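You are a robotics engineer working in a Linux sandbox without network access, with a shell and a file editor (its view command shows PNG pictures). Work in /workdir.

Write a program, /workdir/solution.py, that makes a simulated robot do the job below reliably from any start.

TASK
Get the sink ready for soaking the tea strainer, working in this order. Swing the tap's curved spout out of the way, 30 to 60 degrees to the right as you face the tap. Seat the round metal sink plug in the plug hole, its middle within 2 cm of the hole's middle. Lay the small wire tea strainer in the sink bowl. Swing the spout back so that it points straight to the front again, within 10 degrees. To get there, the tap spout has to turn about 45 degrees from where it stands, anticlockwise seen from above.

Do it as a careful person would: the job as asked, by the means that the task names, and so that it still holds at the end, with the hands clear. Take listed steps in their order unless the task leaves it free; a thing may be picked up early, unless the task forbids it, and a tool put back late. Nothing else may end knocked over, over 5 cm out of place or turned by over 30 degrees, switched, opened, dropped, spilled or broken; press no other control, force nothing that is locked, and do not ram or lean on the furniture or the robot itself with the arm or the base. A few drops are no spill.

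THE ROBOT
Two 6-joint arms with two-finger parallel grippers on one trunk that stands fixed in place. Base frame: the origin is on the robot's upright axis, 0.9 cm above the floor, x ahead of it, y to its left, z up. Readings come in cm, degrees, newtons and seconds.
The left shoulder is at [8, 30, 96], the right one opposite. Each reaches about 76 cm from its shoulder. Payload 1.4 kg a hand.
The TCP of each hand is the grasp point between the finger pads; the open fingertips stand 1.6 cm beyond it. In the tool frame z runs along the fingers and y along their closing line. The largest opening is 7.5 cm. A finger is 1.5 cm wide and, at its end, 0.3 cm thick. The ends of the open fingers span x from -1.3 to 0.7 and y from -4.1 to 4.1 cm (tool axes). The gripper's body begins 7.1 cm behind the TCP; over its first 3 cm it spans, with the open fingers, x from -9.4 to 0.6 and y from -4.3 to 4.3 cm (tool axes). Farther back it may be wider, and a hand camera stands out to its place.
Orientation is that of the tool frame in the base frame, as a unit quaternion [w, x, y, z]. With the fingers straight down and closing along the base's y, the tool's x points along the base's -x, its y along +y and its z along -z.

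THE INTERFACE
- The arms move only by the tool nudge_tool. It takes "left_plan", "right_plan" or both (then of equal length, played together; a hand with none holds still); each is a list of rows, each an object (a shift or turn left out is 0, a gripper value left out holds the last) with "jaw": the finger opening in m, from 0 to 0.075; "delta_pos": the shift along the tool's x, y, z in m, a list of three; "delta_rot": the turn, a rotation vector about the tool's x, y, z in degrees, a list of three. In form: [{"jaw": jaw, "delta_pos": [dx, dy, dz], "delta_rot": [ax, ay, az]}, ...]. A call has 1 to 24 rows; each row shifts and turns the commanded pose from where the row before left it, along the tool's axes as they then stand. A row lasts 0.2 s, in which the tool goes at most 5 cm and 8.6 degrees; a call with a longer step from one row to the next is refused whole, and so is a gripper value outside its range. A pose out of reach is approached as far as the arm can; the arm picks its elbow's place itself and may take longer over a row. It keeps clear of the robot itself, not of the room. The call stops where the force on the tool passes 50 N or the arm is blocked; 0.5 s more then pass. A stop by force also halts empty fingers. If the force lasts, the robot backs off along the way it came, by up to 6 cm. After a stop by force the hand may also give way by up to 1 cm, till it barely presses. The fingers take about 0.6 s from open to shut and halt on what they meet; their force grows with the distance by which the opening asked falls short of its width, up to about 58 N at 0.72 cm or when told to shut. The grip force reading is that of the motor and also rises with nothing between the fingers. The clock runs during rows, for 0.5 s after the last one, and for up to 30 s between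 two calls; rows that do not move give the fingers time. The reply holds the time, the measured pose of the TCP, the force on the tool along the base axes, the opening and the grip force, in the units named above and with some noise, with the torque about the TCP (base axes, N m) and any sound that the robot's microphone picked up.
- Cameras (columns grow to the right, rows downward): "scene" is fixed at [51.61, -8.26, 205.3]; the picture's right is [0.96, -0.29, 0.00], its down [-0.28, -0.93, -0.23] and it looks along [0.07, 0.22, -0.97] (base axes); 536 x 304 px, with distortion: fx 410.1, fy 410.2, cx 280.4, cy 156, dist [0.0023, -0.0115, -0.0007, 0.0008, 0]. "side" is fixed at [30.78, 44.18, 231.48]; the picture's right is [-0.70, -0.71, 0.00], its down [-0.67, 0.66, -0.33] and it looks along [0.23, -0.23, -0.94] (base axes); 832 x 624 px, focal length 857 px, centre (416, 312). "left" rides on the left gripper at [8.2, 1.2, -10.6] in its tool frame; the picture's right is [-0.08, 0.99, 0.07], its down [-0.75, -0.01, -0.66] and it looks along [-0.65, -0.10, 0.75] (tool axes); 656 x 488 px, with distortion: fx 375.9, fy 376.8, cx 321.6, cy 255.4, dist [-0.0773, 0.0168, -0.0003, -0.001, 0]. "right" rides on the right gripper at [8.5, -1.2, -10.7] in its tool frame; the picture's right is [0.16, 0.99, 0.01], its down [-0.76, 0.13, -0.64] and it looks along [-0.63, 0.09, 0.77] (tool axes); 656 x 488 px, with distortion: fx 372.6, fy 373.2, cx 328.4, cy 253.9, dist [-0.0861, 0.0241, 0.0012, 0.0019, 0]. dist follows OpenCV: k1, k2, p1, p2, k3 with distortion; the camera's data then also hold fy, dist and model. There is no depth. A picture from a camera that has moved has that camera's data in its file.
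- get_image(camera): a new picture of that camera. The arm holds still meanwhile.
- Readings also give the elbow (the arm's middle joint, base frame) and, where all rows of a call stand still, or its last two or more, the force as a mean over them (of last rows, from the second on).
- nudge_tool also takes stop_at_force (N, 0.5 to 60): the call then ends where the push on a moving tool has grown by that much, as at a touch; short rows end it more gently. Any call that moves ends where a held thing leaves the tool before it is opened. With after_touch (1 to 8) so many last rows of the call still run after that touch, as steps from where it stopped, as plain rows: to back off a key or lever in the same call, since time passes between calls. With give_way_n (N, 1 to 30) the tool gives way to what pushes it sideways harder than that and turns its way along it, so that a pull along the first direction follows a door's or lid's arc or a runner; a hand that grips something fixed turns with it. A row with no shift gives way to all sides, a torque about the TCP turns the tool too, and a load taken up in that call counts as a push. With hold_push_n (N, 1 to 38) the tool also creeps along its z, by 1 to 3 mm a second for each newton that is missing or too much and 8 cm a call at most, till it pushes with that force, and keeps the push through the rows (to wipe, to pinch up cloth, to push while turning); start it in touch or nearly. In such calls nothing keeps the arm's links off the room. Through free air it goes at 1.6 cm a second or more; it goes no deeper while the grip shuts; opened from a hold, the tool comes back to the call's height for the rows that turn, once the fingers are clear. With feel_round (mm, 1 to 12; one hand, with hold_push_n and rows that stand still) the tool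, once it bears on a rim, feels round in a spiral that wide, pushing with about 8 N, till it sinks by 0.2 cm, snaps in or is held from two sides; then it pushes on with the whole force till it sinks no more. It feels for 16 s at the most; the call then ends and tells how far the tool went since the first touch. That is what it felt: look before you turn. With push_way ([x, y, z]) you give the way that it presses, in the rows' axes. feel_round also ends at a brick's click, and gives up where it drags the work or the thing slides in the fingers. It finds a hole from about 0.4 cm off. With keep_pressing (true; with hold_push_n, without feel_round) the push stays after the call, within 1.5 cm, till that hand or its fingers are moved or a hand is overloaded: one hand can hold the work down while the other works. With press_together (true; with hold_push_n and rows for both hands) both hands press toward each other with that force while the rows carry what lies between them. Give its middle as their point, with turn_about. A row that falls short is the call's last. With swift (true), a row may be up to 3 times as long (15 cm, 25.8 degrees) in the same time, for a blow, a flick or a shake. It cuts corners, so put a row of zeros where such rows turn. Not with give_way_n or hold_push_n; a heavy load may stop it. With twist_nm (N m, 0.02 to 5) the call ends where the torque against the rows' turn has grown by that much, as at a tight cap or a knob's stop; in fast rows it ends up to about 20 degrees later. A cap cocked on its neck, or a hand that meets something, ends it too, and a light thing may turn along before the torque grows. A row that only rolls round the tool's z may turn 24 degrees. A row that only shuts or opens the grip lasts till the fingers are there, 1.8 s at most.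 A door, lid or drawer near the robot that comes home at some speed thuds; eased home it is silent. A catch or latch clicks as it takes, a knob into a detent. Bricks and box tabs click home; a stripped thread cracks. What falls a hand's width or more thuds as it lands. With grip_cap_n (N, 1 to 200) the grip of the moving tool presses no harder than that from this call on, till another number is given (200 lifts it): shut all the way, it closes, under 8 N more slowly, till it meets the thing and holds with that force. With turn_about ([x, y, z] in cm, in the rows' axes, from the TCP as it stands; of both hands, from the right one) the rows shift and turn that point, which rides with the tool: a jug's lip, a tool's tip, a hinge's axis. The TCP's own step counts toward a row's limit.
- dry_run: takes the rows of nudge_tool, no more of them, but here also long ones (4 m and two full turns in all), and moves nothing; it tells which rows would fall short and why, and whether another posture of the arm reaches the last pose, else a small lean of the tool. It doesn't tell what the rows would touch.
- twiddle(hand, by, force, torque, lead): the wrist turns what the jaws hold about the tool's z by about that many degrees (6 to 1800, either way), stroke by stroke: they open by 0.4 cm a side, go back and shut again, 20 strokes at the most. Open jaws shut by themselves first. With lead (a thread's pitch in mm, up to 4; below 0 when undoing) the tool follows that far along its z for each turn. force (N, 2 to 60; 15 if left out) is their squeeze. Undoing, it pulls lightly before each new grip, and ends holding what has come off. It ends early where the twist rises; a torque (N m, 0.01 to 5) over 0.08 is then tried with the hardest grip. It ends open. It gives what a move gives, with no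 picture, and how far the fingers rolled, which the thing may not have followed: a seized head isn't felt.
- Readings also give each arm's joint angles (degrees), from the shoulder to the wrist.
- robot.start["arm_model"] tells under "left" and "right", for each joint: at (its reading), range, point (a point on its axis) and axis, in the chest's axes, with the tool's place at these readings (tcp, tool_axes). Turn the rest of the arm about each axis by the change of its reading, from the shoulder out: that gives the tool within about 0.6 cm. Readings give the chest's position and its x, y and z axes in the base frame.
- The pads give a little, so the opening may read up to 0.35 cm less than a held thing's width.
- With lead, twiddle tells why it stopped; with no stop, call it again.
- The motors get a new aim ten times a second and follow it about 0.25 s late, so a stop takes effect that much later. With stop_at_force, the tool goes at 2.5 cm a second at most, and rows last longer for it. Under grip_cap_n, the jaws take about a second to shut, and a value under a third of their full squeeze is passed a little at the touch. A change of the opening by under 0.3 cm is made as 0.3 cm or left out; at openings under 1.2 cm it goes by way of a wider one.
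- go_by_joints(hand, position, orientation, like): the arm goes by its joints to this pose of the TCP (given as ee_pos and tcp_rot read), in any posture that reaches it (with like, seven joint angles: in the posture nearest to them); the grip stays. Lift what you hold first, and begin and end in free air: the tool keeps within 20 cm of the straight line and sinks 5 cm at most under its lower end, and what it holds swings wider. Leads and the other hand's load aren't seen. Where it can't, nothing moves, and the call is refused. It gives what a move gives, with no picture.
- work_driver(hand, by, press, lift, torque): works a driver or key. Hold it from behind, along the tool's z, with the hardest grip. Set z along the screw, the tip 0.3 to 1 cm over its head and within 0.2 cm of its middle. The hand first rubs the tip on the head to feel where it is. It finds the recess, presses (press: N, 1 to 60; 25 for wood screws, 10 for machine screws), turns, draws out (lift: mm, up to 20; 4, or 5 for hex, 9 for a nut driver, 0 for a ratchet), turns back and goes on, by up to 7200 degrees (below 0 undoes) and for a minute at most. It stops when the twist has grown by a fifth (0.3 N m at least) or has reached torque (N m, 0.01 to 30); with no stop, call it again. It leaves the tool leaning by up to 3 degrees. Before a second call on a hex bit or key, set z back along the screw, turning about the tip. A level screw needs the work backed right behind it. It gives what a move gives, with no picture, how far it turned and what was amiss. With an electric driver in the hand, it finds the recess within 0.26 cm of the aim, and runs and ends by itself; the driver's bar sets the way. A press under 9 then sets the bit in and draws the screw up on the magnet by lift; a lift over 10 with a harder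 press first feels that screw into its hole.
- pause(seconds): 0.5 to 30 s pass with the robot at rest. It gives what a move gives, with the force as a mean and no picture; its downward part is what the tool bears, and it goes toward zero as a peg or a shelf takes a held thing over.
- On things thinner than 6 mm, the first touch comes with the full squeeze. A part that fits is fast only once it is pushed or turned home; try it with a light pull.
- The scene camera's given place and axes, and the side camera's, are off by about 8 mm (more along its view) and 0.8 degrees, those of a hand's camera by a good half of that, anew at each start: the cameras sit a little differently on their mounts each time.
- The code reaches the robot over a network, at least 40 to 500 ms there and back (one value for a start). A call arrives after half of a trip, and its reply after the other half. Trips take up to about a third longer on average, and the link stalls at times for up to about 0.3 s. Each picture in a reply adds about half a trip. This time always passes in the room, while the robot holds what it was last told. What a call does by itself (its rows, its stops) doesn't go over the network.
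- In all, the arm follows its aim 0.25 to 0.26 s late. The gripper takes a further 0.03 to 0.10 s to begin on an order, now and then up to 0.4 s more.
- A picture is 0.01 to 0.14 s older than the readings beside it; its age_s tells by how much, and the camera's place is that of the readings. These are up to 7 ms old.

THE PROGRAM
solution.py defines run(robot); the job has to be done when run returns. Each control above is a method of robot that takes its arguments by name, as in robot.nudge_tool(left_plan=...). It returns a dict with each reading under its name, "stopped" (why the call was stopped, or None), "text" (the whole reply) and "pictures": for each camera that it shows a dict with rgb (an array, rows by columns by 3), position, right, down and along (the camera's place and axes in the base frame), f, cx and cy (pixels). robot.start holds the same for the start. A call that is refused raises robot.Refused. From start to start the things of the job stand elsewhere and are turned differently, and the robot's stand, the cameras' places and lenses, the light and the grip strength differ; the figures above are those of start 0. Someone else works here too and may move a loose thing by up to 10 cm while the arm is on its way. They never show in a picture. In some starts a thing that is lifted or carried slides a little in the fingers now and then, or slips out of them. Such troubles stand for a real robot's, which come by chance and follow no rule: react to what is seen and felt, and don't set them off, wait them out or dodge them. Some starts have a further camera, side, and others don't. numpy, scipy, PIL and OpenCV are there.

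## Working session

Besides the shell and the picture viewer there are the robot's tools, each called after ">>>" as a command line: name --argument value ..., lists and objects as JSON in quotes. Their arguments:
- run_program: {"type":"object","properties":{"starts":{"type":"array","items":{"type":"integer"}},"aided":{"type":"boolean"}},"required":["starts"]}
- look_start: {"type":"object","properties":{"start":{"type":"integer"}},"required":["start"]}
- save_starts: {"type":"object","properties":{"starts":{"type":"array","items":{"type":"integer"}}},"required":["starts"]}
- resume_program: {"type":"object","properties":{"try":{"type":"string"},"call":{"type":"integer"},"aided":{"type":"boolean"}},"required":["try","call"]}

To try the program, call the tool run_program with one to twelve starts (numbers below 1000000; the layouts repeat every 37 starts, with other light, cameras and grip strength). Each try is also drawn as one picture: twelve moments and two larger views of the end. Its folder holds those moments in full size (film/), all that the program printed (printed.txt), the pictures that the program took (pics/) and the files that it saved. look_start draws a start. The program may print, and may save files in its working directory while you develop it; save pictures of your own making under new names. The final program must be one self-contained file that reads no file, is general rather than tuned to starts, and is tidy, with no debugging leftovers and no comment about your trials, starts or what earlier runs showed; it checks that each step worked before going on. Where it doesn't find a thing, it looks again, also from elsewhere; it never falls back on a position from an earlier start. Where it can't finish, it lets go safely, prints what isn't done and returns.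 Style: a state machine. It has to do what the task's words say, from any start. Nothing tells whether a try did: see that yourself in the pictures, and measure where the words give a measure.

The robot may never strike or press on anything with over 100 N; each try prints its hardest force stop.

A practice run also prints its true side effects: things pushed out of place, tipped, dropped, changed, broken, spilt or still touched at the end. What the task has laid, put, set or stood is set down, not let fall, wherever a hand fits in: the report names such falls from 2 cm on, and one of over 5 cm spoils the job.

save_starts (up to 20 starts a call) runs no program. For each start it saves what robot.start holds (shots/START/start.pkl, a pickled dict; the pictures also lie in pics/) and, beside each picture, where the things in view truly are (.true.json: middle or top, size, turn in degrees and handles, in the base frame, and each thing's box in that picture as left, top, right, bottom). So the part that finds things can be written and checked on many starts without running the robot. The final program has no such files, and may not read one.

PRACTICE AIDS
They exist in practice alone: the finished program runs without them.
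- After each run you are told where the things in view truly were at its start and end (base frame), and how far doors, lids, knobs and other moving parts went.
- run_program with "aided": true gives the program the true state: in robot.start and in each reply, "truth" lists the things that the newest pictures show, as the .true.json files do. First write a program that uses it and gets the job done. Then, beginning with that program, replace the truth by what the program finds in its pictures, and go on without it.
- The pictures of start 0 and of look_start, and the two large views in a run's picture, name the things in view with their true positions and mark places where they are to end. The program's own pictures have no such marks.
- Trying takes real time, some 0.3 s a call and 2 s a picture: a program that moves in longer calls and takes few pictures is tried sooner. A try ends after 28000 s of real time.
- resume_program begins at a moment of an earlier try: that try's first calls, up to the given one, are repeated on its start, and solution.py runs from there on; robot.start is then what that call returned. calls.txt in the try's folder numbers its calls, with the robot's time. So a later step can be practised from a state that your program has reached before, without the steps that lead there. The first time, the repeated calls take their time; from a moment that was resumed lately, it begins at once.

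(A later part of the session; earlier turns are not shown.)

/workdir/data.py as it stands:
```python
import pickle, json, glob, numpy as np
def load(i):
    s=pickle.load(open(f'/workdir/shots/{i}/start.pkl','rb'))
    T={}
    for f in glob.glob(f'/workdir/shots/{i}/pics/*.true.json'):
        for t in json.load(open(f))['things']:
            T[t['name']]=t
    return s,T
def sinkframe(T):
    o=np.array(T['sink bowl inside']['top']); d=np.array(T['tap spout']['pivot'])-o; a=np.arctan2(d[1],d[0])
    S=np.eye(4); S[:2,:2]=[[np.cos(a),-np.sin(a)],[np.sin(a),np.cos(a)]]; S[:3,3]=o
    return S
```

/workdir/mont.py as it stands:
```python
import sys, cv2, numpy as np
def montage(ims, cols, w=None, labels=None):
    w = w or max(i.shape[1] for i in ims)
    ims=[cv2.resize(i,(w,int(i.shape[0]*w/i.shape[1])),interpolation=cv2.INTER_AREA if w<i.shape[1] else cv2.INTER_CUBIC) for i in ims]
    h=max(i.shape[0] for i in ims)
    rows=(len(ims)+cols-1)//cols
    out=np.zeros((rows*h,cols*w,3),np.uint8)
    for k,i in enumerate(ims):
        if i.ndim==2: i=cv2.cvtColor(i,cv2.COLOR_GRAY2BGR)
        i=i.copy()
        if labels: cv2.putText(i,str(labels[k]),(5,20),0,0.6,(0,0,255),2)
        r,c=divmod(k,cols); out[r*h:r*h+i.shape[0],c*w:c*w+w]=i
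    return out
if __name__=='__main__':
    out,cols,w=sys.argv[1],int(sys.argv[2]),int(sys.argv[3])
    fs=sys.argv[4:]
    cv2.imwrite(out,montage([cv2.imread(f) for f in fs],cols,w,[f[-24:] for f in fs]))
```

```bash
cd /workdir && cat src/d_arm.py
```

```text
# ---------------------------------------------------------------- moving

WIDE = 7.5


class Setback(Exception):
    """A step did not work out and may be tried again."""


class World:
    """What is known of the room: the sink's frame, the spout's angle and spheres round loose things."""

    def __init__(self):
        self.sink = None
        self.spout = 0.0
        self.loose = {}

    def loose_distance(self, points, ignore=()):
        return np.min([np.full(points.shape[:-1], np.inf)]
                      + [spheres_distance(points, spheres) for name, spheres in self.loose.items()
                         if name not in ignore and len(spheres)], 0)

    def distance(self, points, ignore=()):
        distance = np.minimum(room_distance(points), self.loose_distance(points, ignore))
        return distance if "spout" in ignore else np.minimum(distance, spout_distance(points, self.spout))


def leg(first, last):
    return np.linspace(first, last, int(np.abs(last - first).max() / 0.02) + 2)


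def shortest_way(nodes, free):
    """Free postures from the first node to the second by way of the others, or None."""
    cost = np.linalg.norm((nodes[:, None] - nodes) * [5, 4, 3, 2, 2, 1], axis=2) + 0.3
    for _ in range(3000):
        total, toward_goal = csgraph.dijkstra(cost, indices=1, return_predecessors=True)
        if not np.isfinite(total[0]):
            break
        way, node = [nodes[:1]], 0
        while node != 1:
            step = toward_goal[node]
            way.append(leg(nodes[node], nodes[step])[1:])
            if not (free(way[-1][::6]).all() and free(way[-1]).all()):
                cost[node, step] = cost[step, node] = np.inf
                break
            node = step
        else:
            return np.concatenate(way)
    return None


class Arm:
    """One arm with its camera. Poses are in the sink frame unless they are called measured or commanded.

    The readings differ from the truth by errors in the sink's pose (6), the joints (6) and the hand (6),
    which a Kalman filter learns from the sink's outline in each picture.
    """

    DOUBT = np.r_[1.8, 1.8, 1.5, np.radians([0.3, 0.3, 1.2, 0.4, 0.5, 0.3, 1.8, 1.5, 2.5]),
                  0.35, 0.35, 0.35, np.radians([0.35, 0.35, 0.35])]
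    FRICTION = np.radians([0.15, 0.7, 0.4, 0.2, 0.2, 0.1])
    STIFFNESS = np.array([8000, 8000, 8000, 2000, 1000, 1000])
    MOST_LEAD = 3.0
    TUCKED = np.radians([0, -22, 108, 84, 90, 0])

    def __init__(self, robot, side, world):
        self.robot, self.side, self.world = robot, side, world
        self.kin = Kinematics(robot.start["arm_model"][side], np.array(robot.start["chest position"]))
        self.read(robot.start)
        self.commanded, self.looked_from = self.measured, self.joints
        self.jaw, self.way_out = WIDE, None
        self.lens = View(robot.start["pictures"][side])
        self.mount = inverse(self.measured) @ self.lens.frame
        self.camera = fit_camera(robot.start["pictures"][side], self.mount, self.opening)
        self.body = arm_spheres(self.kin)
        self.load = np.zeros((0, 4))
        self.errors, self.doubt = np.zeros(18), np.diag(self.DOUBT ** 2)
        self.poor_eyes = []
        self.random = np.random.default_rng(0)

    def read(self, reply):
        w, x, y, z = reply[self.side + "_tcp_rot"]
        self.measured = pose(Rotation.from_quat([x, y, z, w]).as_matrix(), reply[self.side + "_ee_pos"])
        self.joints = np.radians(reply[self.side + "_joint angles"])[Kinematics.USED]
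        self.opening = reply[self.side + "_width"]
        self.force = np.array(reply[self.side + "_ft_force"])
        self.reply = reply

    def to_sink(self, errors=None):
        errors = self.errors if errors is None else errors
        return inverse(self.world.sink @ small_pose(errors[..., :6]))

    def tool_at(self, joints, errors=None):
        errors = self.errors if errors is None else errors
        return self.to_sink(errors) @ self.kin.forward(joints + errors[..., 6:12]) @ small_pose(errors[..., 12:])

    @property
    def tool(self):
        return (self.tool_at(self.joints) @ inverse(self.kin.forward(self.joints)))[0] @ self.measured

    @property
    def foot(self):
        return carry(self.to_sink(), self.kin.foot)

    def solve(self, tools):
        """The joint readings at which the tool truly has these poses, and their room (below 0: out of reach)."""
        joints, reached = self.kin.solve(inverse(self.to_sink()) @ tools @ inverse(small_pose(self.errors[12:])))
        joints = joints - self.errors[6:12]
        return joints, np.where(reached, self.kin.room(joints), -1.0)

    def postures(self, tools):
        """Joint readings for tool poses; where one can't be had, the fingers are pitched farther out until it can."""
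        tools = np.reshape(tools, (-1, 4, 4))
        joints, room = self.solve(tools)
        for angle in np.radians(np.arange(0.5, 31, 0.5)):
            short = (room < 0.015) | (joints[:, 2] < self.kin.limits[2, 0] + 0.17)
            if not short.any():
                return joints
            joints[short], room[short] = self.solve(pitched(tools[short], tools[-1, :3, 3] - self.foot, angle))
        raise Setback(f"the {self.side} arm does not reach")

    def glance(self):
        view = View(self.robot.get_image(camera=self.side)["pictures"][self.side])
        self.measured = view.frame @ inverse(self.mount)
        view.frame = self.tool @ self.camera
        return Edges(view, hand_mask(view, self.camera, self.opening))

    def look(self):
        """Takes a picture and learns from it where the hand is; gives its edges and the sink's score."""
        edges = self.glance()
        kept = np.r_[np.ones(12), np.full(6, np.exp(-np.linalg.norm(self.joints - self.looked_from) / 1.5))]
        self.looked_from, self.errors = self.joints, kept * self.errors
        self.doubt = np.outer(kept, kept) * self.doubt + np.diag((1 - kept ** 2) * self.DOUBT ** 2)
        nudged = inverse(self.tool_at(self.joints)) @ self.tool_at(self.joints, self.errors + 1e-4 * np.eye(18))
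        effect = np.c_[nudged[:, :3, 3], rotvec(nudged[:, :3, :3])].T / 1e-4
        scatter, tool = np.linalg.cholesky(effect @ self.doubt @ effect.T), self.tool

        def place(values):
            return tool @ inverse(tool @ small_pose(values @ scatter.T))

        values, score, firmness = fit_sink(edges, place, np.ones(6))
        if score > 0.3:
            gain = self.doubt @ effect.T @ inverse(scatter).T
            share = firmness @ inverse(firmness + np.eye(6))
            self.errors = self.errors + gain @ share @ values
            self.doubt = self.doubt - gain @ share @ gain.T
            edges.view.frame = self.tool @ self.camera
        return edges, score

    def learn_sink_from(self, other):
        self.errors[:6], self.doubt[:6, :6] = other.errors[:6], 2 * other.doubt[:6, :6]

    def look_out(self):
        """Draws the hand up and in, and gives a coarse view from there of what lies ahead, in the base frame."""
        lookout = self.kin.forward(np.radians([0, -35, 105, 70, 90, 0]))[0]
        raised = pose(self.measured[:3, :3], (*self.measured[:2, 3], max(self.measured[2, 3], 100)))
        self.play([raised, *between(raised, lookout, np.linspace(0.1, 1, 10))])
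        picture = self.robot.get_image(camera=self.side)["pictures"][self.side]
        smaller = {name: picture[name] / 2 for name in ("f", "fy", "cx", "cy") if name in picture}
        return View({**picture, **smaller, "rgb": cv2.pyrDown(np.uint8(picture["rgb"]))})

    def holds(self):
        return len(self.load) > 0 and self.opening > 0.1

    def note_place(self):
        points, radii = self.spheres(self.joints)
        self.world.loose[self.side] = np.c_[points[0], radii + 2]

    def spheres(self, joints, opening=None):
        """Spheres round the arm in each posture. Given an opening, the parts that are meant to touch are left out."""
        fingers = np.r_[finger_spheres(self.jaw), self.load] if opening is None else finger_spheres(opening, tips=False)
        hand = placed_spheres(self.kin.tool, np.r_[camera_spheres(self.camera), fingers])
        rows = np.r_[self.body, np.c_[np.full(len(hand), 5), hand]]
        links = (self.to_sink() @ self.kin.links(joints + self.errors[6:12]))[:, :, :3]
        points = np.empty((len(links), len(rows), 3))
        for link in range(1, 6):
            on = rows[:, 0] == link
            points[:, on] = (links[:, link] @ np.c_[rows[on, 1:4], np.ones(on.sum())].T).transpose(0, 2, 1)
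        return points, rows[:, 4]

    def clearance(self, joints, ignore=(), opening=None):
        points, radii = self.spheres(joints, opening)
        return (self.world.distance(points, (self.side, *ignore)) - radii).min(1)

    def strain(self, tools, ignore, opening=4.5, slack=0.0):
        """What poses cost for lying near the room or the joints' limits; infinite where they can't be had."""
        joints, room = self.solve(tools)
        cost, fine = np.full(len(room), np.inf), room > 0.04
        if fine.any():
            clearance = self.clearance(joints[fine], ignore, opening) + slack
            cost[fine] = np.interp(clearance, (0.2, 0.6, 1.0, 1.7, 2.7), (13, 6, 3, 1, 0), left=np.inf)
        return cost + 100 * np.maximum(0.2 - room, 0) ** 2 + 12 * np.maximum(0.75 - joints[:, 2], 0) ** 2

    def route(self, goal, margin):
        """Postures that lead from here to the goal through free air; a load stays over the counter or the bowl."""
        ends = np.array([self.joints, goal])
        end_tools = self.kin.forward(ends)
        end_room = self.clearance(ends)
        brink = min(FRONT + 10, self.tool_at(ends)[:, 0, 3].min() - 2) if len(self.load) else -np.inf

        def free(joints):
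            away = np.linalg.norm(self.kin.forward(joints)[:, None, :3, 3] - end_tools[:, :3, 3], axis=2)
            needed = np.minimum(margin, (end_room - 0.3 + 0.15 * away).min(1))
            return (self.clearance(joints) >= needed) & (self.tool_at(joints)[:, 0, 3] > brink)

        near = np.repeat(end_tools, 600, 0)
        widths = self.random.uniform(0.2, 1, (len(near), 1))
        swings = Rotation.from_rotvec(widths * self.random.normal(0, 0.45, (len(near), 3))).as_matrix()
        shifts = widths * self.random.uniform((-16, -12, 0), (10, 12, 34), (len(near), 3))
        vias, reached = self.kin.solve(pose(swings @ near[:, :3, :3], near[:, :3, 3] + shifts))
        vias = self.random.permutation(vias[reached & (self.kin.room(vias) > 0.06)])
        way = shortest_way(np.r_[ends, vias[free(vias)][:140]], free)
        if way is None:
            raise Setback(f"no free way for the {self.side} arm")
        for _ in range(25):
            first, last = np.sort(self.random.choice(len(way), 2, replace=False))
            shortcut = leg(way[first], way[last])
            if free(shortcut).all():
                way = np.r_[way[:first], shortcut, way[last + 1:]]
        return way

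    def play(self, aims, rest=1, **options):
        """Runs the tool through commanded poses, with the fingers at jaw."""
        rows, last = [], self.commanded
        for aim in list(aims) + [aims[-1]] * rest:
            far, angle = gap(last, aim)
            count = max(1, int(np.ceil(max(far / 4.5, angle / 8))))
            for step in between(last, aim, np.arange(1, count + 1) / count):
                delta = inverse(last) @ step
                rows.append(({"delta_pos": (delta[:3, 3] / 100).tolist(), "jaw": self.jaw / 100,
                              "delta_rot": np.degrees(rotvec(delta[:3, :3])).tolist()}, step))
                last = step
        for first in range(0, len(rows), 24):
            plan, steps = zip(*rows[first:first + 24])
            reply = self.robot.nudge_tool(**{self.side + "_plan": list(plan)}, **options)
            self.read(reply)
            self.commanded = steps[-1]
            if "left the tool" in reply["text"]:
                self.load = self.load[:0]
            if reply["stopped"] or "commanded pose is now" in reply["text"]:
                self.commanded = self.measured
                raise Setback(f"the {self.side} arm was stopped: {reply['stopped']}")

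    def set_jaw(self, opening, **options):
        self.jaw = opening
        self.play([self.commanded], rest=3, **options)

    def trailing(self):
        """How far the tool trails its command (shift and turn), and each joint's likely share in that."""
        offset = twist(self.measured, self.commanded)
        offset /= max(1, np.linalg.norm(offset[:3]) / self.MOST_LEAD)
        effect, spread = self.kin.effects(self.joints)[0], np.diag((1.3 * self.FRICTION) ** 2)
        noise = np.diag(np.repeat((0.2, 0.006), 3) ** 2)
        return offset, spread @ effect.T @ np.linalg.solve(effect @ spread @ effect.T + noise, offset)

    def glide(self, *goals, pace=1.0, push=0):
        """Eases straight through poses, aiming ahead by as much as the soft joints trail their command.

        With push (N), the joints are wound up to press straight down that hard meanwhile.
        """
        offset, lag = self.trailing()
        shares, lead = np.linspace(0.1, 1, 10), np.zeros(6)
        aims, run = self.kin.solve(self.measured)[0], [0.0]
        for first, last in zip((self.tool, *goals), goals):
            joints = self.postures(between(first, last, shares)) + lead
            step = joints[-1] - aims[-1]
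            more = np.clip(step / 0.012, -1, 1) * np.maximum(0.9 * self.FRICTION - np.sign(step) * (lag + lead), 0)
            aims, lead = np.r_[aims, joints + np.outer(shares, more)], lead + more
            far, angle = gap(first, last)
            run = np.r_[run, run[-1] + shares * max(far, angle / 3, 0.01)]
        beats = np.linspace(0, 1, max(7, int(1.6 * run[-1] / pace) + 4))
        aims = resampled(aims, run, run[-1] * beats ** 2 * (3 - 2 * beats))
        if push:
            pushes = push * np.r_[0.25, 0.5, 0.75, np.ones(len(aims)), 0.7, 0.35, 0]
            aims = np.pad(aims, ((3, 3), (0, 0)), "edge")
            aims -= pushes[:, None] * self.kin.effects(aims)[:, 2] / self.STIFFNESS
        tools, ahead = self.kin.forward(np.clip(aims, *self.kin.limits.T)), small_pose(offset)
        self.play(pose(ahead[:3, :3] @ tools[:, :3, :3], ahead[:3, 3] + tools[:, :3, 3]))

    def settle(self, goal, within=0.5):
        for tries in range(3):
            if gap(self.tool, goal)[0] < within or (tries and "leant on" in self.reply["text"]):
                break
            self.glide(goal)

    def travel(self, joints, pace=3.5, margin=2.5):
        """Goes to a posture through free air, the slower the nearer it comes to anything."""
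        postures = self.route(joints, margin)
        way, paces = self.kin.forward(postures), np.clip(0.5 * self.clearance(postures), 1.3, pace)
        aims, last = [], self.commanded
        for step, following, most in zip(way[1:-1], way[2:], paces[2:]):
            far, angle = gap(last, following)
            if far > most or angle > 2.2 * most:
                aims.append(step)
                last = step
        self.play(aims + [way[-1]])

    def park(self):
        """Draws the hand in to the shoulder, high up and to the side where there is room."""
        outward = -np.sign(self.kin.foot[1]) * np.radians([35, 20, 50, 5, -10, -25])
        postures = self.TUCKED + np.outer(outward, np.eye(6)[0])
        self.travel(postures[np.minimum(self.clearance(postures), 9).argmax()])

    def approach(self, tool, way_in):
        """Comes to an offset (back, up) from a pose, from twice as far."""
        outside = backed(tool, *2 * way_in)
        if max(gap(self.tool, outside)) > 3:
            self.travel(self.postures(outside)[0])
        self.way_out = (self.jaw, way_in)
        self.settle(drawn_out(tool, *way_in), 0.6)

    def grasp(self, tool, force):
        """Goes on to the pose and shuts the fingers; tells where on the pads the point aimed at lies."""
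        self.settle(tool, 0.45)
        self.set_jaw(0, grip_cap_n=force)
        return carry(inverse(self.tool), tool[:3, 3]) * (1, 0, 1)

    def release(self):
        """Opens the fingers, but not so far that they wedge in anything, and leaves the way they came."""
        (jaw, way_out), self.way_out, self.load = self.way_out, None, self.load[:0]
        shut = self.opening
        self.set_jaw(jaw)
        if self.opening < jaw - 0.4:
            self.set_jaw((shut + self.opening) / 2)
        self.glide(drawn_out(self.tool, *way_out), backed(self.tool, *2 * way_out), pace=1.5)

    def framing(self, points, cameras, border):
        """How much of a border (pixels) lies between each point and the fingers or the picture's edge."""
        local = (points - cameras[:, None, :3, 3]) @ cameras[:, :3, :3]
        covered = np.pad(hand_mask(self.lens, self.camera, self.jaw)[1:-1, 1:-1], 1, constant_values=True)
        freedom = np.float32(np.minimum(ndimage.distance_transform_edt(~covered) / border, 1))
        return sample(freedom, self.lens.project(local, np.eye(4)))

    def viewpoint_near(self, tool, points, normal):
        """The posture for a tool pose, drawn back and pitched down as far as it takes to show a flat thing's face."""
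        options = grid(np.radians(np.arange(0, 31, 5)), np.arange(0, 9, 2), np.arange(0, 7, 2))
        tools = pitched(backed(tool, options[:, 1:2], options[:, 2:]), tool[:3, 3] - self.foot, -options[:, 0])
        (joints, room), cameras = self.solve(tools), tools @ self.camera
        steepness = np.minimum(np.abs(unit(cameras[:, :3, 3] - points.mean(0)) @ normal), 0.5)
        scores = 1 + 4 * self.framing(points, cameras, 10).mean(1) + 6 * steepness - options @ (1.5, 0.08, 0.08)
        usable = (room > 0.03) & (self.clearance(joints) > 1.5)
        return joints[(scores * usable).argmax()] if usable.any() else self.postures(tool)[0]

    def viewpoint(self, points, distance, way):
        """A posture in which the hand camera shows the points from about that far, looking about that way."""
        middle = points.mean(0)
        ahead = carry(self.world.sink, middle) - self.kin.foot
        yaw = self.kin.at[0] + (bearing(ahead) - self.kin.heading) * self.kin.axes[0, 2]
        centre = np.array([yaw, 0.3, 1.35, 0.8, np.pi / 2, 0])
        joints = centre + self.random.uniform(-1, 1, (40000, 6)) * (0.7, 0.9, 0.75, 0.65, 0.8, 1.6)
        cameras = self.tool_at(joints) @ self.camera
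        sight = middle - cameras[:, :3, 3]
        shown = self.framing(points, cameras, 30)
        scores = (unit(sight) @ way - 2 * np.abs(np.log(np.linalg.norm(sight, axis=1) / distance))
                  - 0.15 * np.abs(joints - self.joints).sum(1) - 0.15 * np.abs(joints - centre)[:, 4:].sum(1))
        for eye in self.poor_eyes:
            scores -= 0.3 * np.maximum(8 - np.linalg.norm(cameras[:, :3, 3] - eye, axis=1), 0)
        best = np.argsort(-scores - 6 * shown.mean(1))[:2500]
        best = best[self.clearance(joints[best]) > 3.5]
        if not len(best):
            raise Setback(f"no viewpoint for the {self.side} hand")
        scores = [scores[k] + 6 * (shown[k] * in_sight(points, cameras[k, :3, 3])).mean() for k in best]
        return joints[best[np.argmax(scores)]]

    def inspect(self, points, distance, way):
        self.jaw = WIDE
        self.travel(self.viewpoint(points, distance, way))
        return self.look()

    def shun_viewpoint(self):
        self.poor_eyes.append((self.tool @ self.camera)[:3, 3])
```

```bash
cd /workdir && cat src/b_view.py; cat t49.py; cat chk.py; cat src/x_dev.py
```

```text
# ---------------------------------------------------------------- pictures

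class View:
    """A picture with its lens; frame takes the camera's axes (right, down, along) to the world's."""

    def __init__(self, picture):
        self.rgb = np.ascontiguousarray(picture["rgb"], np.uint8)
        self.height, self.width = self.rgb.shape[:2]
        axes = np.array([picture["right"], picture["down"], picture["along"]], float).T
        self.frame = pose(Rotation.from_matrix(axes).as_matrix(), picture["position"])
        self.focal = np.array([picture["f"], picture.get("fy", picture["f"])], float)
        self.centre = np.array([picture["cx"], picture["cy"]], float)
        self.dist = np.array(picture.get("dist", np.zeros(5)), float)

    def project(self, points, frame=None):
        """Pixels of world points; those far out of view land off the picture."""
        frame = self.frame if frame is None else frame
        local = (np.asarray(points, float) - frame[:3, 3]) @ frame[:3, :3]
        depth = np.maximum(local[..., 2], 1e-3)
        x, y = local[..., 0] / depth, local[..., 1] / depth
        k1, k2, p1, p2, k3 = self.dist
        r2 = np.minimum(x * x + y * y, 3.0)
        gain = 1 + r2 * (k1 + r2 * (k2 + r2 * k3))
        near = r2 < 3.0
        u = x * gain + near * (2 * p1 * x * y + p2 * (r2 + 2 * x * x))
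        v = y * gain + near * (p1 * (r2 + 2 * y * y) + 2 * p2 * x * y)
        return np.clip(np.stack([u, v], -1) * self.focal + self.centre, -2e4, 2e4)

    def rays(self, pixels, frame=None):
        frame = self.frame if frame is None else frame
        pixels = np.asarray(pixels, float)
        flat = ((pixels - self.centre) / self.focal).reshape(-1, 1, 2)
        flat = cv2.undistortPoints(flat, np.eye(3), self.dist).reshape(pixels.shape)
        return unit(np.concatenate([flat, np.ones_like(flat[..., :1])], -1)) @ frame[:3, :3].T

    def on_level(self, pixels, height, frame=None):
        """Where the pixels' rays meet a level plane."""
        eye = (self.frame if frame is None else frame)[:3, 3]
        rays = self.rays(pixels, frame)
        return eye + rays * ((height - eye[2]) / np.minimum(rays[..., 2:], -1e-3))

    def inside(self, pixels, border=2):
        return ((pixels[..., 0] >= border) & (pixels[..., 0] <= self.width - 1 - border)
                & (pixels[..., 1] >= border) & (pixels[..., 1] <= self.height - 1 - border))


def sample(image, pixels):
    """Bilinear values of an image at any array of pixels; zero outside."""
    flat = np.asarray(pixels, np.float32).reshape(-1, 2)
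    padded = np.zeros((-(-max(len(flat), 1) // 1024) * 1024, 2), np.float32)
    padded[:len(flat)] = flat
    values = cv2.remap(image, padded.reshape(-1, 1024, 2), None, cv2.INTER_LINEAR)
    return values.reshape((-1,) + image.shape[2:])[:len(flat)].reshape(np.shape(pixels)[:-1] + image.shape[2:])


def blur(image, sigma):
    return cv2.GaussianBlur(image, (0, 0), sigma) if sigma else image


def strokes(*lines):
    """An outline: rows of a point and the direction of its line."""
    return np.concatenate([np.c_[line, unit(np.gradient(line, axis=0))] for line in lines])


def circle(radius, height, count=72, centre=(0, 0, 0), span=(0, 2 * np.pi)):
    angles = span[0] + (span[1] - span[0]) * (np.arange(count) + 0.5) / count
    return np.c_[radius * np.cos(angles), radius * np.sin(angles), np.full(count, height)] + centre


def tube_sides(line, radius, eye):
    """The two silhouettes of a tube round a line, as seen from eye."""
    sideways = unit(np.cross(np.gradient(line, axis=0), line - eye))
    return line + radius * sideways, line - radius * sideways


def moved(frame, outline):
    return np.c_[carry(frame, outline[:, :3]), outline[:, 3:] @ frame[:3, :3].T]


class Edges:
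    """The directions of a picture's edges, free of brightness and colour, for matching outlines."""

    def __init__(self, view, hidden=None):
        self.view = view
        self.open = np.ones(view.rgb.shape[:2], np.float32) if hidden is None else np.float32(~hidden)
        image = blur(np.log(view.rgb.astype(np.float32) + 25), 0.7)
        gx, gy = cv2.Scharr(image, -1, 1, 0) / 32, cv2.Scharr(image, -1, 0, 1) / 32
        energy = (gx * gx + gy * gy).sum(2)
        doubled = np.dstack([(gx * gx - gy * gy).sum(2), 2 * (gx * gy).sum(2)])
        grain = np.percentile(blur(energy, 2)[self.open > 0], 15)
        field = doubled * (self.open / (0.5 * energy + blur(energy, 2.5) + 3 * grain + 1e-4))[..., None]
        self.fields = {0: field - blur(field, 9) * self.open[..., None]}
        scatter = blur(energy, 2) - np.linalg.norm(blur(doubled, 2), axis=2)
        self.speckle = self.open * scatter / (scatter + 0.1 * blur(energy, 2) + 4 * grain + 1e-4)

    def field(self, soft):
        if soft not in self.fields:
            self.fields[soft] = blur(self.fields[0], soft) * np.float32(np.hypot(soft, 1.2) / 1.2)
        return self.fields[soft]

    def trace(self, outline, frames):
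        """Pixels and unit normals of an outline that stands at frames."""
        rots = np.swapaxes(frames[..., :3, :3], -1, -2)
        points = outline[:, :3] @ rots + frames[..., None, :3, 3]
        pixels = self.view.project(points)
        along = unit(self.view.project(points + 0.02 * outline[:, 3:] @ rots) - pixels)
        return pixels, along[..., ::-1] * (1, -1)

    def response(self, pixels, normals, soft=0):
        found = sample(self.field(soft), pixels)
        nx, ny = normals[..., 0], normals[..., 1]
        return found[..., 0] * (nx * nx - ny * ny) + found[..., 1] * 2 * nx * ny

    def match(self, outline, frames, soft=0):
        """How much of an outline lies on edges at each of the frames: 0 by chance, 1 at best."""
        frames = frames.reshape(-1, 4, 4)
        scores = []
        for part in np.array_split(frames, 1 + len(frames) * len(outline) // 100000):
            stretches = ndimage.uniform_filter1d(self.response(*self.trace(outline, part), soft), 5, axis=1)
            scores.append(np.tanh(stretches / 0.45).mean(1))
        return np.concatenate(scores)

    def speckle_at(self, points, frames):
        """The mean speckle at a thing's points, for each of its frames."""
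        placed = points @ np.swapaxes(frames[:, :3, :3], 1, 2) + frames[:, None, :3, 3]
        return sample(self.speckle, self.view.project(placed)).mean(1)

    def shown(self, outline, frame, spacing=0.0):
        """The part of an outline that is in the picture and not behind the hand, thinned to a spacing in pixels."""
        pixels = self.view.project(carry(frame, outline[:, :3]))
        keep = self.view.inside(pixels) & (sample(self.open, pixels) > 0.5)
        outline, pixels = outline[keep], pixels[keep]
        if spacing and len(outline):
            run = np.cumsum(np.minimum(np.linalg.norm(np.diff(pixels, axis=0, prepend=0), axis=1), spacing))
            outline = outline[np.diff(run // spacing, prepend=-1) > 0]
        return outline

    def settle(self, outline, place, spread, start=None, reaches=(4, 3, 2, 2, 1.5, 1.5, 1.2, 1.2)):
        """Draws an outline onto the nearest edges. place turns parameters into its frame; spread is their prior."""
        spread = np.asarray(spread, float)
        values = np.zeros(len(spread)) if start is None else np.array(start, float)
        if len(outline) < 10:
            return values
        for reach in reaches:
            pixels, normals = self.trace(outline, place(values))
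            offsets = np.arange(-2.5 * reach, 2.5 * reach + 0.01, 0.5)
            profile = self.response(pixels[:, None] + offsets[:, None] * normals[:, None], normals[:, None])
            profile = np.minimum(profile, ndimage.uniform_filter1d(profile, 5, axis=0))
            pull = np.maximum(profile, 0) ** 3 * np.exp(-0.5 * (offsets / reach) ** 2)
            miss = pull @ offsets / (pull.sum(1) + 1e-9)
            trust = pull.sum(1) / (pull.sum(1) + 0.25) / reach ** 2
            slopes = self.slopes(outline, place, spread, values)
            normal = slopes.T * trust @ slopes + np.eye(len(spread))
            values += 1.3 * spread * np.linalg.solve(normal, slopes.T * trust @ miss - values / spread)
        return values

    def search(self, outline, place, spread, seeds=None, softs=(6, 4, 2.5, 1.5), bonus=None, width=20):
        """Finds an outline from coarse to fine, following several guesses; gives the best parameters and score."""
        spread, random = np.asarray(spread, float), np.random.default_rng(0)
        if len(outline) < 20:
            return 0 * spread, 0.0

        def score(trials, soft, part):
            frames = place(trials)
            return (self.match(part, frames, soft) - 0.002 * ((trials / spread) ** 2).sum(1)
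                    + (bonus(frames, max(soft, 1.5)) if bonus else 0))

        trials = random.normal(0, spread, (200 * width, len(spread))) if seeds is None else seeds
        slopes = self.slopes(outline, place, spread, 0 * spread)
        sparse = outline[::1 + len(outline) // 150]
        for soft in softs:
            scatter = np.linalg.cholesky(inverse(slopes.T @ slopes / len(slopes) / (0.5 * soft) ** 2
                                                 + 4 * np.eye(len(spread))))
            kept = trials[best_apart(trials / spread @ inverse(scatter).T, score(trials, soft, sparse), 1.5, width)]
            steps = random.normal(0, 1, (len(kept), 60, len(spread))) @ scatter.T * spread
            trials = np.r_[kept, (kept[:, None] + steps).reshape(-1, len(spread))]
        kept = trials[best_apart(trials / spread @ inverse(scatter).T, score(trials, 1, sparse), 2, 5)]
        fits = np.array([self.settle(outline, place, spread, start, (2.5, 2, 2, 1.5, 1.5, 1.2, 1.2)) for start in kept])
        fits = np.r_[fits, kept]
        scores = score(fits, 0, outline)
        return fits[scores.argmax()], scores.max()

    def slopes(self, outline, place, spread, values):
        """How far each point of an outline moves across its line, in pixels, for one spread of each parameter."""
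        pixels, normals = self.trace(outline, place(values))
        nudged = self.trace(outline, place(values + 0.01 * np.diag(spread)))[0]
        return ((nudged - pixels) * normals).sum(2).T * 100
from dev import *
rows=[];neg=[];rng=np.random.default_rng(0)
for d in sorted(glob.glob('runs/038_*')):
    L=pickle.load(open(d+'/log.pkl','rb'))
    for i,l in enumerate(L):
        if l['tag'] in('take_strainer',) and l['found']:
            kind,F,sc=l['found'][0]; v=View(l['pic']); v.frame=l['true']@l['cam']; e=Edges(v,hand_mask(v,l['cam'],l['w']))
            def f(F):
                o=e.shown(strainer_rim(),F); return e.match(o,F)[0] if len(o) else 0,len(o)/112
            rows.append((*f(F),sc,int(d[-4:])))
            for _ in range(2):
                G=shifted(F,turn(Z,rng.uniform(0,7))@X*rng.uniform(4,7)); G2,_=fit_strainer(e,G,(0.5, 0.5, 0.3, 0.02, 0.01, 0.02))
                if gap(G2,F)[0]>1.5 and f(G2)[1]>.25: neg.append(f(G2))
print(*['%.2f/%.2f/%.2f@%d'%r for r in sorted(rows)[:14]]); print(len(neg),*['%.2f/%.2f'%r for r in sorted(neg)[-10:]])
import sys,glob,re,numpy as np
AB=dict(find_sink='K',swing_away='A',find_plug='p',take_plug='T',seat_plug='S',find_strainer='s',drag_strainer='d',drag_plug='D',take_strainer='t',lay_strainer='L',check_plug='c',swing_back='B')
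num=lambda s:[float(x) for x in re.findall(r'-?\d+\.?\d*',s)]
for d in sorted(glob.glob('/workdir/runs/%s_*'%sys.argv[1])):
    try: L=open(d+'/trace.txt').read().split('\n')
    except Exception: continue
    seq='';look=[];cl=[];F=[];sc={'plug':[],'str':[],'fit':[],'spout':[]};odd=[];sink=[];w=[];top=0
    for l in L:
        t=l.split()
        if not t: continue
        if t[0]=='STATE': seq+=AB.get(t[1],'?'); st=seq[-1]
        elif t[0]=='look': look.append(float(t[2]))
        elif t[0]=='sink': sink.append(t[1])
        elif t[0]=='Setback': seq+='!'
        elif t[0]=='FOUND':
            a,b=l.split('truth'); a,b=num(a),num(b); e=''
            if b: e=abs(a[1]-b[0]) if t[1]=='spout' else np.hypot(a[1]-b[0],a[2]-b[1]); e='(%.1f)'%e if e>(2 if t[1]=='spout' else .7) else ''
            sc[t[1]].append('%d'%round(100*a[0])+e)
        elif ' lag ' in l:
            cl.append((float(re.search(r' cl(\S+)',l)[1]),st,t[0])); F.append((round(np.linalg.norm(num(re.search(r' F (\[.*?\])',l)[1]))),st,t[0]))
            rest=re.search(r' cl\S+ *(.*)',l)[1]
            if rest.strip(): odd.append(st+':'+t[0]+':'+rest[:70])
            if t[0]=='set_jaw': w.append(re.search(r' w (\S+)',l)[1])
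    print(d.split('start')[-1],seq,'sink',*sink,'look>=%.2f'%min(look),'cl',*min(cl),'F',*max(F),'w',*w)
    print('    ',*['%s %s;'%(k,' '.join(v)) for k,v in sc.items()],*odd[:4])


# ---- dev logging (never in the final program)
import pickle, time as _time, traceback, sys
np.set_printoptions(precision=1,suppress=True,linewidth=200)
_D=dict(T={},S=None,log=[],state='')
def _tr(rep):
    for x in rep.get('truth') or []: _D['T'][x['name']]=x
    T=_D['T']
    if _D['S'] is None and 'sink bowl inside' in T and 'tap spout' in T:
        o=np.array(T['sink bowl inside']['top']); d=np.array(T['tap spout']['pivot'])-o; _D['S']=pose(turn(Z,np.arctan2(d[1],d[0])),o)
class _R:
    def __init__(s,r): s.r=r; s.start=r.start; s.Refused=r.Refused; _tr(r.start)
    def get_image(s,camera):
        rep=s.r.get_image(camera=camera); _tr(rep); _D['pic']=rep['pictures'][camera]; return rep
    def nudge_tool(s,**k):
        rep=s.r.nudge_tool(**k); _tr(rep); _D['n']=_D.get('n',0)+1; return rep
    def __getattr__(s,n): return getattr(s.r,n)
def _wrap(owner,name,after):
    f=owner[name] if isinstance(owner,dict) else getattr(owner,name)
    def g(*a,**k):
        r=None
        try: r=f(*a,**k); return r
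        finally: after(r,*a,**k)
    owner.__setitem__(name,g) if isinstance(owner,dict) else setattr(owner,name,g)
def _desc(t):
    R=t[:3,:3]; return '%s y%.0f p%.0f l%.0f'%(t[:3,3],np.degrees(np.arctan2(-R[0,1],R[1,1])),np.degrees(np.arctan2(-R[2,0],-R[2,2])),np.degrees(np.arcsin(R[2,1])))
def _played(r,a,*x,**k):
    if a.world.sink is None: return
    rep=a.reply; _D.setdefault('moves',[]).append(dict(h=a.side,aims=a.kin.solve(np.array(x[0]))[0],cmd=a.kin.solve(a.commanded)[0][0],q=a.joints,qm=a.kin.solve(a.measured)[0][0],F=a.force,T=rep[a.side+'_torque'],jaw=a.jaw,text=rep['text'])); who=[f.name for f in traceback.extract_stack() if f.name in('travel','settle','glide','set_jaw','release')]
    print('    ',who[0] if who else '',a.side[0],'t%.0f'%rep['time'],_desc(a.tool),'lag',a.commanded[:3,3]-a.measured[:3,3],'F',a.force.round(),'w',a.opening,rep[a.side+'_finger_force'],'cl%.1f'%a.clearance(a.joints[None],('plug','strainer'),4.5)[0],rep['stopped'] or '',*[l for l in rep['text'].split('\n') if not l.startswith(('left','right','time','chest','hardest'))])
def _looked(r,a):
    if r is None: return
    _D['log'].append(dict(h=a.side,tag=_D['state'],pic=_D['pic'],true=a.tool,cam=a.camera,q=a.joints,w=a.opening,T=dict(_D['T']),S=_D['S'],s=r[1],err=a.errors.copy(),sink=a.world.sink,loose=dict(a.world.loose),spout=a.world.spout,found=[]))
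    print('   look',len(_D['log'])-1,'%.2f'%r[1],_desc(a.tool))
def _found(kind,top=False):
    def f(r,*a,**k):
        if r is None or r[0] is None: return
        if not top and any(f.name=='scan' for f in traceback.extract_stack()): return
        if kind=='fit': r=(r[0],a[0].match(strainer_rim(),r[0])[0])
        T,S=_D['T'],_D['S']; v=r[0]; tr=''
        _D['log'][-1]['found'].append((kind,v,r[1]))
        try:
            if kind=='spout': v=np.degrees(v).round(1); tr=T['tap spout']['now']
            elif kind=='plug': v=v[:3,3]; tr=carry(inverse(S),T['plug']['centre'])-1.35*Z,T['plug']['tilt']
            else:
                v=carry(v,-4.75*X),round(np.degrees(bearing(v[:3,0]))),round(v[2,2]); t=T['tea strainer']
                tr=carry(inverse(S),t['centre'])+.4*Z,round(t['yaw']-np.degrees(bearing(S[:3,0]))),t['tilt']
        except Exception: pass
        print('   FOUND',kind,'%.2f'%r[1],v,'truth',tr)
    return f
def _glanced(r,a):
    if r is not None and not any(f.name=='look' for f in traceback.extract_stack()): _looked((r,9),a)
_wrap(Arm,'glance',_glanced)
_wrap(Thing,'adjust_grip',lambda r,t,a,c:r!=c and print('   adjusted',_desc(t.grips().tools[c]),'->',_desc(t.grips().tools[r])))
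_JOBLINE=Job.__init__.__code__.co_firstlineno
_wrap(Arm,'play',_played); _wrap(Arm,'look',_looked)
for _k,_n in (('spout','find_spout'),('plug','find_plug'),('fit','fit_strainer')): _wrap(globals(),_n,_found(_k))
_wrap(globals(),'find_sink',lambda r,*a:print('   sink %.2f'%r[1]+('(%.0f)'%gap(r[0],_D['S'])[0] if _D['S'] is not None else '')))
_wrap(Thing,'plan_grip',lambda r,t,a,*x,**k:r and print('   plan',a.side,'%.1f'%r[0],*((_desc(t.grips().tools[r[1]]),t.grips().widths[r[1]]) if r[1] is not None else '')))
_wrap(Thing,'plan_drag',lambda r,t,a:r and print('   drag',a.side,'%.1f'%r[0],_desc(r[1][0])))
for _c,_k in ((Plug,'plug'),(Strainer,'str')): _wrap(_c,'scan',lambda r,*a,_k=_k:r and _found(_k,True)(max(r,key=lambda x:x[1])))
def _state(n):
    f=getattr(Job,n)
    def g(s): _D['state']=n; print('STATE',n); return f(s)
    g.__name__=n; setattr(Job,n,g)
for _s in State:
    if hasattr(Job,_s.name.lower()): _state(_s.name.lower())
_run=run
def run(robot):
    try: _run(_R(robot))
    except Exception as e:
        print('  '+traceback.format_exc()); print('CRASH',repr(e))
    finally:
        pickle.dump(_D['log'],open('log.pkl','wb')); pickle.dump(_D.get('moves'),open('moves.pkl','wb'))
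_out=open('trace.txt','w'); _print=print
def print(*a):
    _print(*a,file=_out,flush=True)
    if not str(a[0]).startswith(('  ','STATE')): _print(*a)
```

```bash
cd /workdir && export OMP_NUM_THREADS=1 OPENBLAS_NUM_THREADS=1 && python t49.py; python chk.py 038; cat dev.py | head -50
```

```text
-0.01/0.79/0.56@3016 0.32/1.00/0.32@3019 0.47/1.00/0.47@3013 0.52/1.00/0.52@3020 0.52/0.60/0.32@3020 0.54/0.58/0.32@3012 0.54/0.54/0.30@3015 0.55/0.60/0.37@3012 0.58/1.00/0.58@3020 0.58/0.54/0.33@3015 0.58/0.87/0.51@3015 0.59/0.71/0.44@3012 0.59/0.79/0.48@3020 0.60/0.46/0.29@3017
83 0.34/1.00 0.35/0.81 0.38/0.89 0.41/1.00 0.41/0.58 0.49/0.93 0.49/0.97 0.51/1.00 0.61/0.97 0.64/1.00
3009 KAApTSpstLscBB sink 1.15(4) 1.00(2) look>=0.54 cl 2.0 A release F 14 s travel w 2.24 1.9 0.78 2.24
     plug 80 76 62 62 84 78; str 63 64 59; fit 82 62; spout 31 56 53 36;
3010 KAApTSpstLscBB sink 0.82(1) 1.16(1) look>=0.40 cl 1.1 L release F 10 L settle w 2.26 1.92 0.65 2.26
     plug 85 68 71 71 70 58; str 85 90 71; fit 82 70; spout 52 63 51 35;
3011 KAApTSpstLscBB sink 1.13(2) 1.14(1) look>=0.43 cl 1.7 L release F 10 c travel w 2.28 1.95 0.89 2.28
     plug 70 68 62 71 72 62 59; str 49 72 76; fit 69 71(1.4); spout 33 63 63 44;
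3012 KAApT!pTS!SpTSpstLst!stLscBB sink 0.97(3) 1.28(1) look>=0.48 cl 1.0 T set_jaw F 12 t settle w 2.21 1.97 1.95 1.73 1.73 2.26
     plug 65 75 71 18(0.9) 74 65 70 80 60 65 65 67; str 70 79 65 79 69; fit 44 37 79 32 82 48; spout 23 48 40 23; S:travel:stopped in row 8 (left hand): the held thing left the tool; the comman
3013 KAApTSpstLstLscBB sink 0.95(2) 1.17(1) look>=0.49 cl 2.0 S release F 17 A glide w 2.18 1.96 1.73 1.73 2.28
     plug 95 86 57 62 68 69; str 82 84 85 71; fit 76 47 45 40; spout 57 50 63 34;
3014 KAApTSpstLscBB sink 0.89(2) 1.10(2) look>=0.48 cl 1.3 S glide F 16 B set_jaw w 2.2 1.97 0.61 2.26
     plug 68 59 67 53(0.9) 52 47; str 61 72(0.9) 56; fit 75(0.7) 69(0.7); spout 31 44 50 35;
3015 KAApTSpst!stLstLscBB sink 0.76(2) 1.23(1) look>=0.53 cl 2.2 S release F 16 s travel w 2.22 1.95 1.74 1.71 2.28
     plug 35(17.8) 87 82 74 74 66 76; str 59 78 74 73 60; fit 51 33(1.0) 53 30(0.9) 68 38; spout 43 70 37 35;
3016 KAApTSpstLscBB sink 1.06(2) 1.21(2) look>=0.00 cl 1.6 A release F 9 S travel w 2.18 1.98 0.48 2.21
     plug 89 77 73 64 67 82; str 56 61 56; fit 56 71; spout 41 52 58 36;
3017 KAApTSpst!stLscBB sink 1.08(2) 0.99(1) look>=0.47 cl 1.2 B release F 15 S travel w 2.2 1.91 1.71 2.12
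     plug 83 86 58 60 62 71; str 73 78 73 70; fit 29 29 48(0.7); spout 49 43 50 30;
3018 KAApTSpstLscBB sink 1.21(1) 0.94(1) look>=0.33 cl 2.1 B set_jaw F 16 S travel w 2.22 1.98 1.73 2.26
     plug 76 52 58 68 55 65 79; str 79 82 58; fit 82 65; spout 26 39 60 31;
3019 KAApTSpst!stLscBB sink 1.16(2) 0.90(1) look>=0.53 cl 2.0 A set_jaw F 14 s travel w 2.22 1.98 1.35 2.25
     plug 98 86 63 59 58 55; str 68 83 89 67; fit 70 32(0.9) 73 63; spout 35 61 34 31;
3020 KAApTSpst!st!stL!LstLscBB sink 1.05(1) 1.02(1) look>=0.00 cl 0.5 t set_jaw F 14 A glide w 2.24 1.94 0.24 1.67 1.73 2.21
     plug 96 74 76 82 68 65 69; str 74 80 83 76 54 69; fit 68(0.8) 46 52 32 58 48 41 40; spout 32 51 54 29; L:glide:stopped in row 6 (left hand): the held thing left the tool; the comman
import sys,glob,pickle,time
exec(''.join(open(f).read() for f in sorted(glob.glob('/workdir/src/[a-w]_*.py'))))
from data import load,sinkframe
from mont import montage
np.set_printoptions(precision=2,suppress=True,linewidth=200)
def toolof(s,h):
    return pose(Rotation.from_quat(s[h+'_tcp_rot'],scalar_first=True).as_matrix(),s[h+'_ee_pos'])
def draw(v,sets,k=1,box=None,gamma=1):
    im=v.rgb[:,:,::-1]; im=(255*(im/255.)**gamma).astype(np.uint8)
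    x0,y0=0,0
    if box is not None:
        x0,y0,x1,y1=[int(b) for b in box]
        im=cv2.warpAffine(im,np.float32([[1,0,-x0],[0,1,-y0]]),(x1-x0,y1-y0))
    im=cv2.resize(im,None,fx=k,fy=k,interpolation=cv2.INTER_CUBIC)
    for pts,col in sets:
        for u in v.project(np.asarray(pts)[:,:3]):
            cv2.circle(im,tuple(np.round(((u-[x0,y0]+.5)*k-.5)*4).astype(int).tolist()),3,col,-1,16,2)
    return im
def runlog(name):
    return pickle.load(open(sorted(glob.glob('/workdir/runs/*'+name+'*'))[-1]+'/log.pkl','rb'))
_logs={}
def getv(r,key='true'):
    global _logs
    if r['d'] not in _logs: _logs={r['d']:pickle.load(open(r['d']+'/log.pkl','rb'))}
    l=_logs[r['d']][r['n']]; v=View(l['pic']); v.frame=r[key]@r['cam']; return v,l
def ortho(v,x0,x1,y0,y1,z,k=10):
    xs=np.arange(x1,x0,-1/k); ys=np.arange(y1,y0,-1/k)
    P=np.stack(np.broadcast_arrays(xs[:,None],ys[None],z),-1)
    return cv2.remap(v.rgb[:,:,::-1].copy(),np.float32(v.project(P)),None,cv2.INTER_CUBIC)
```

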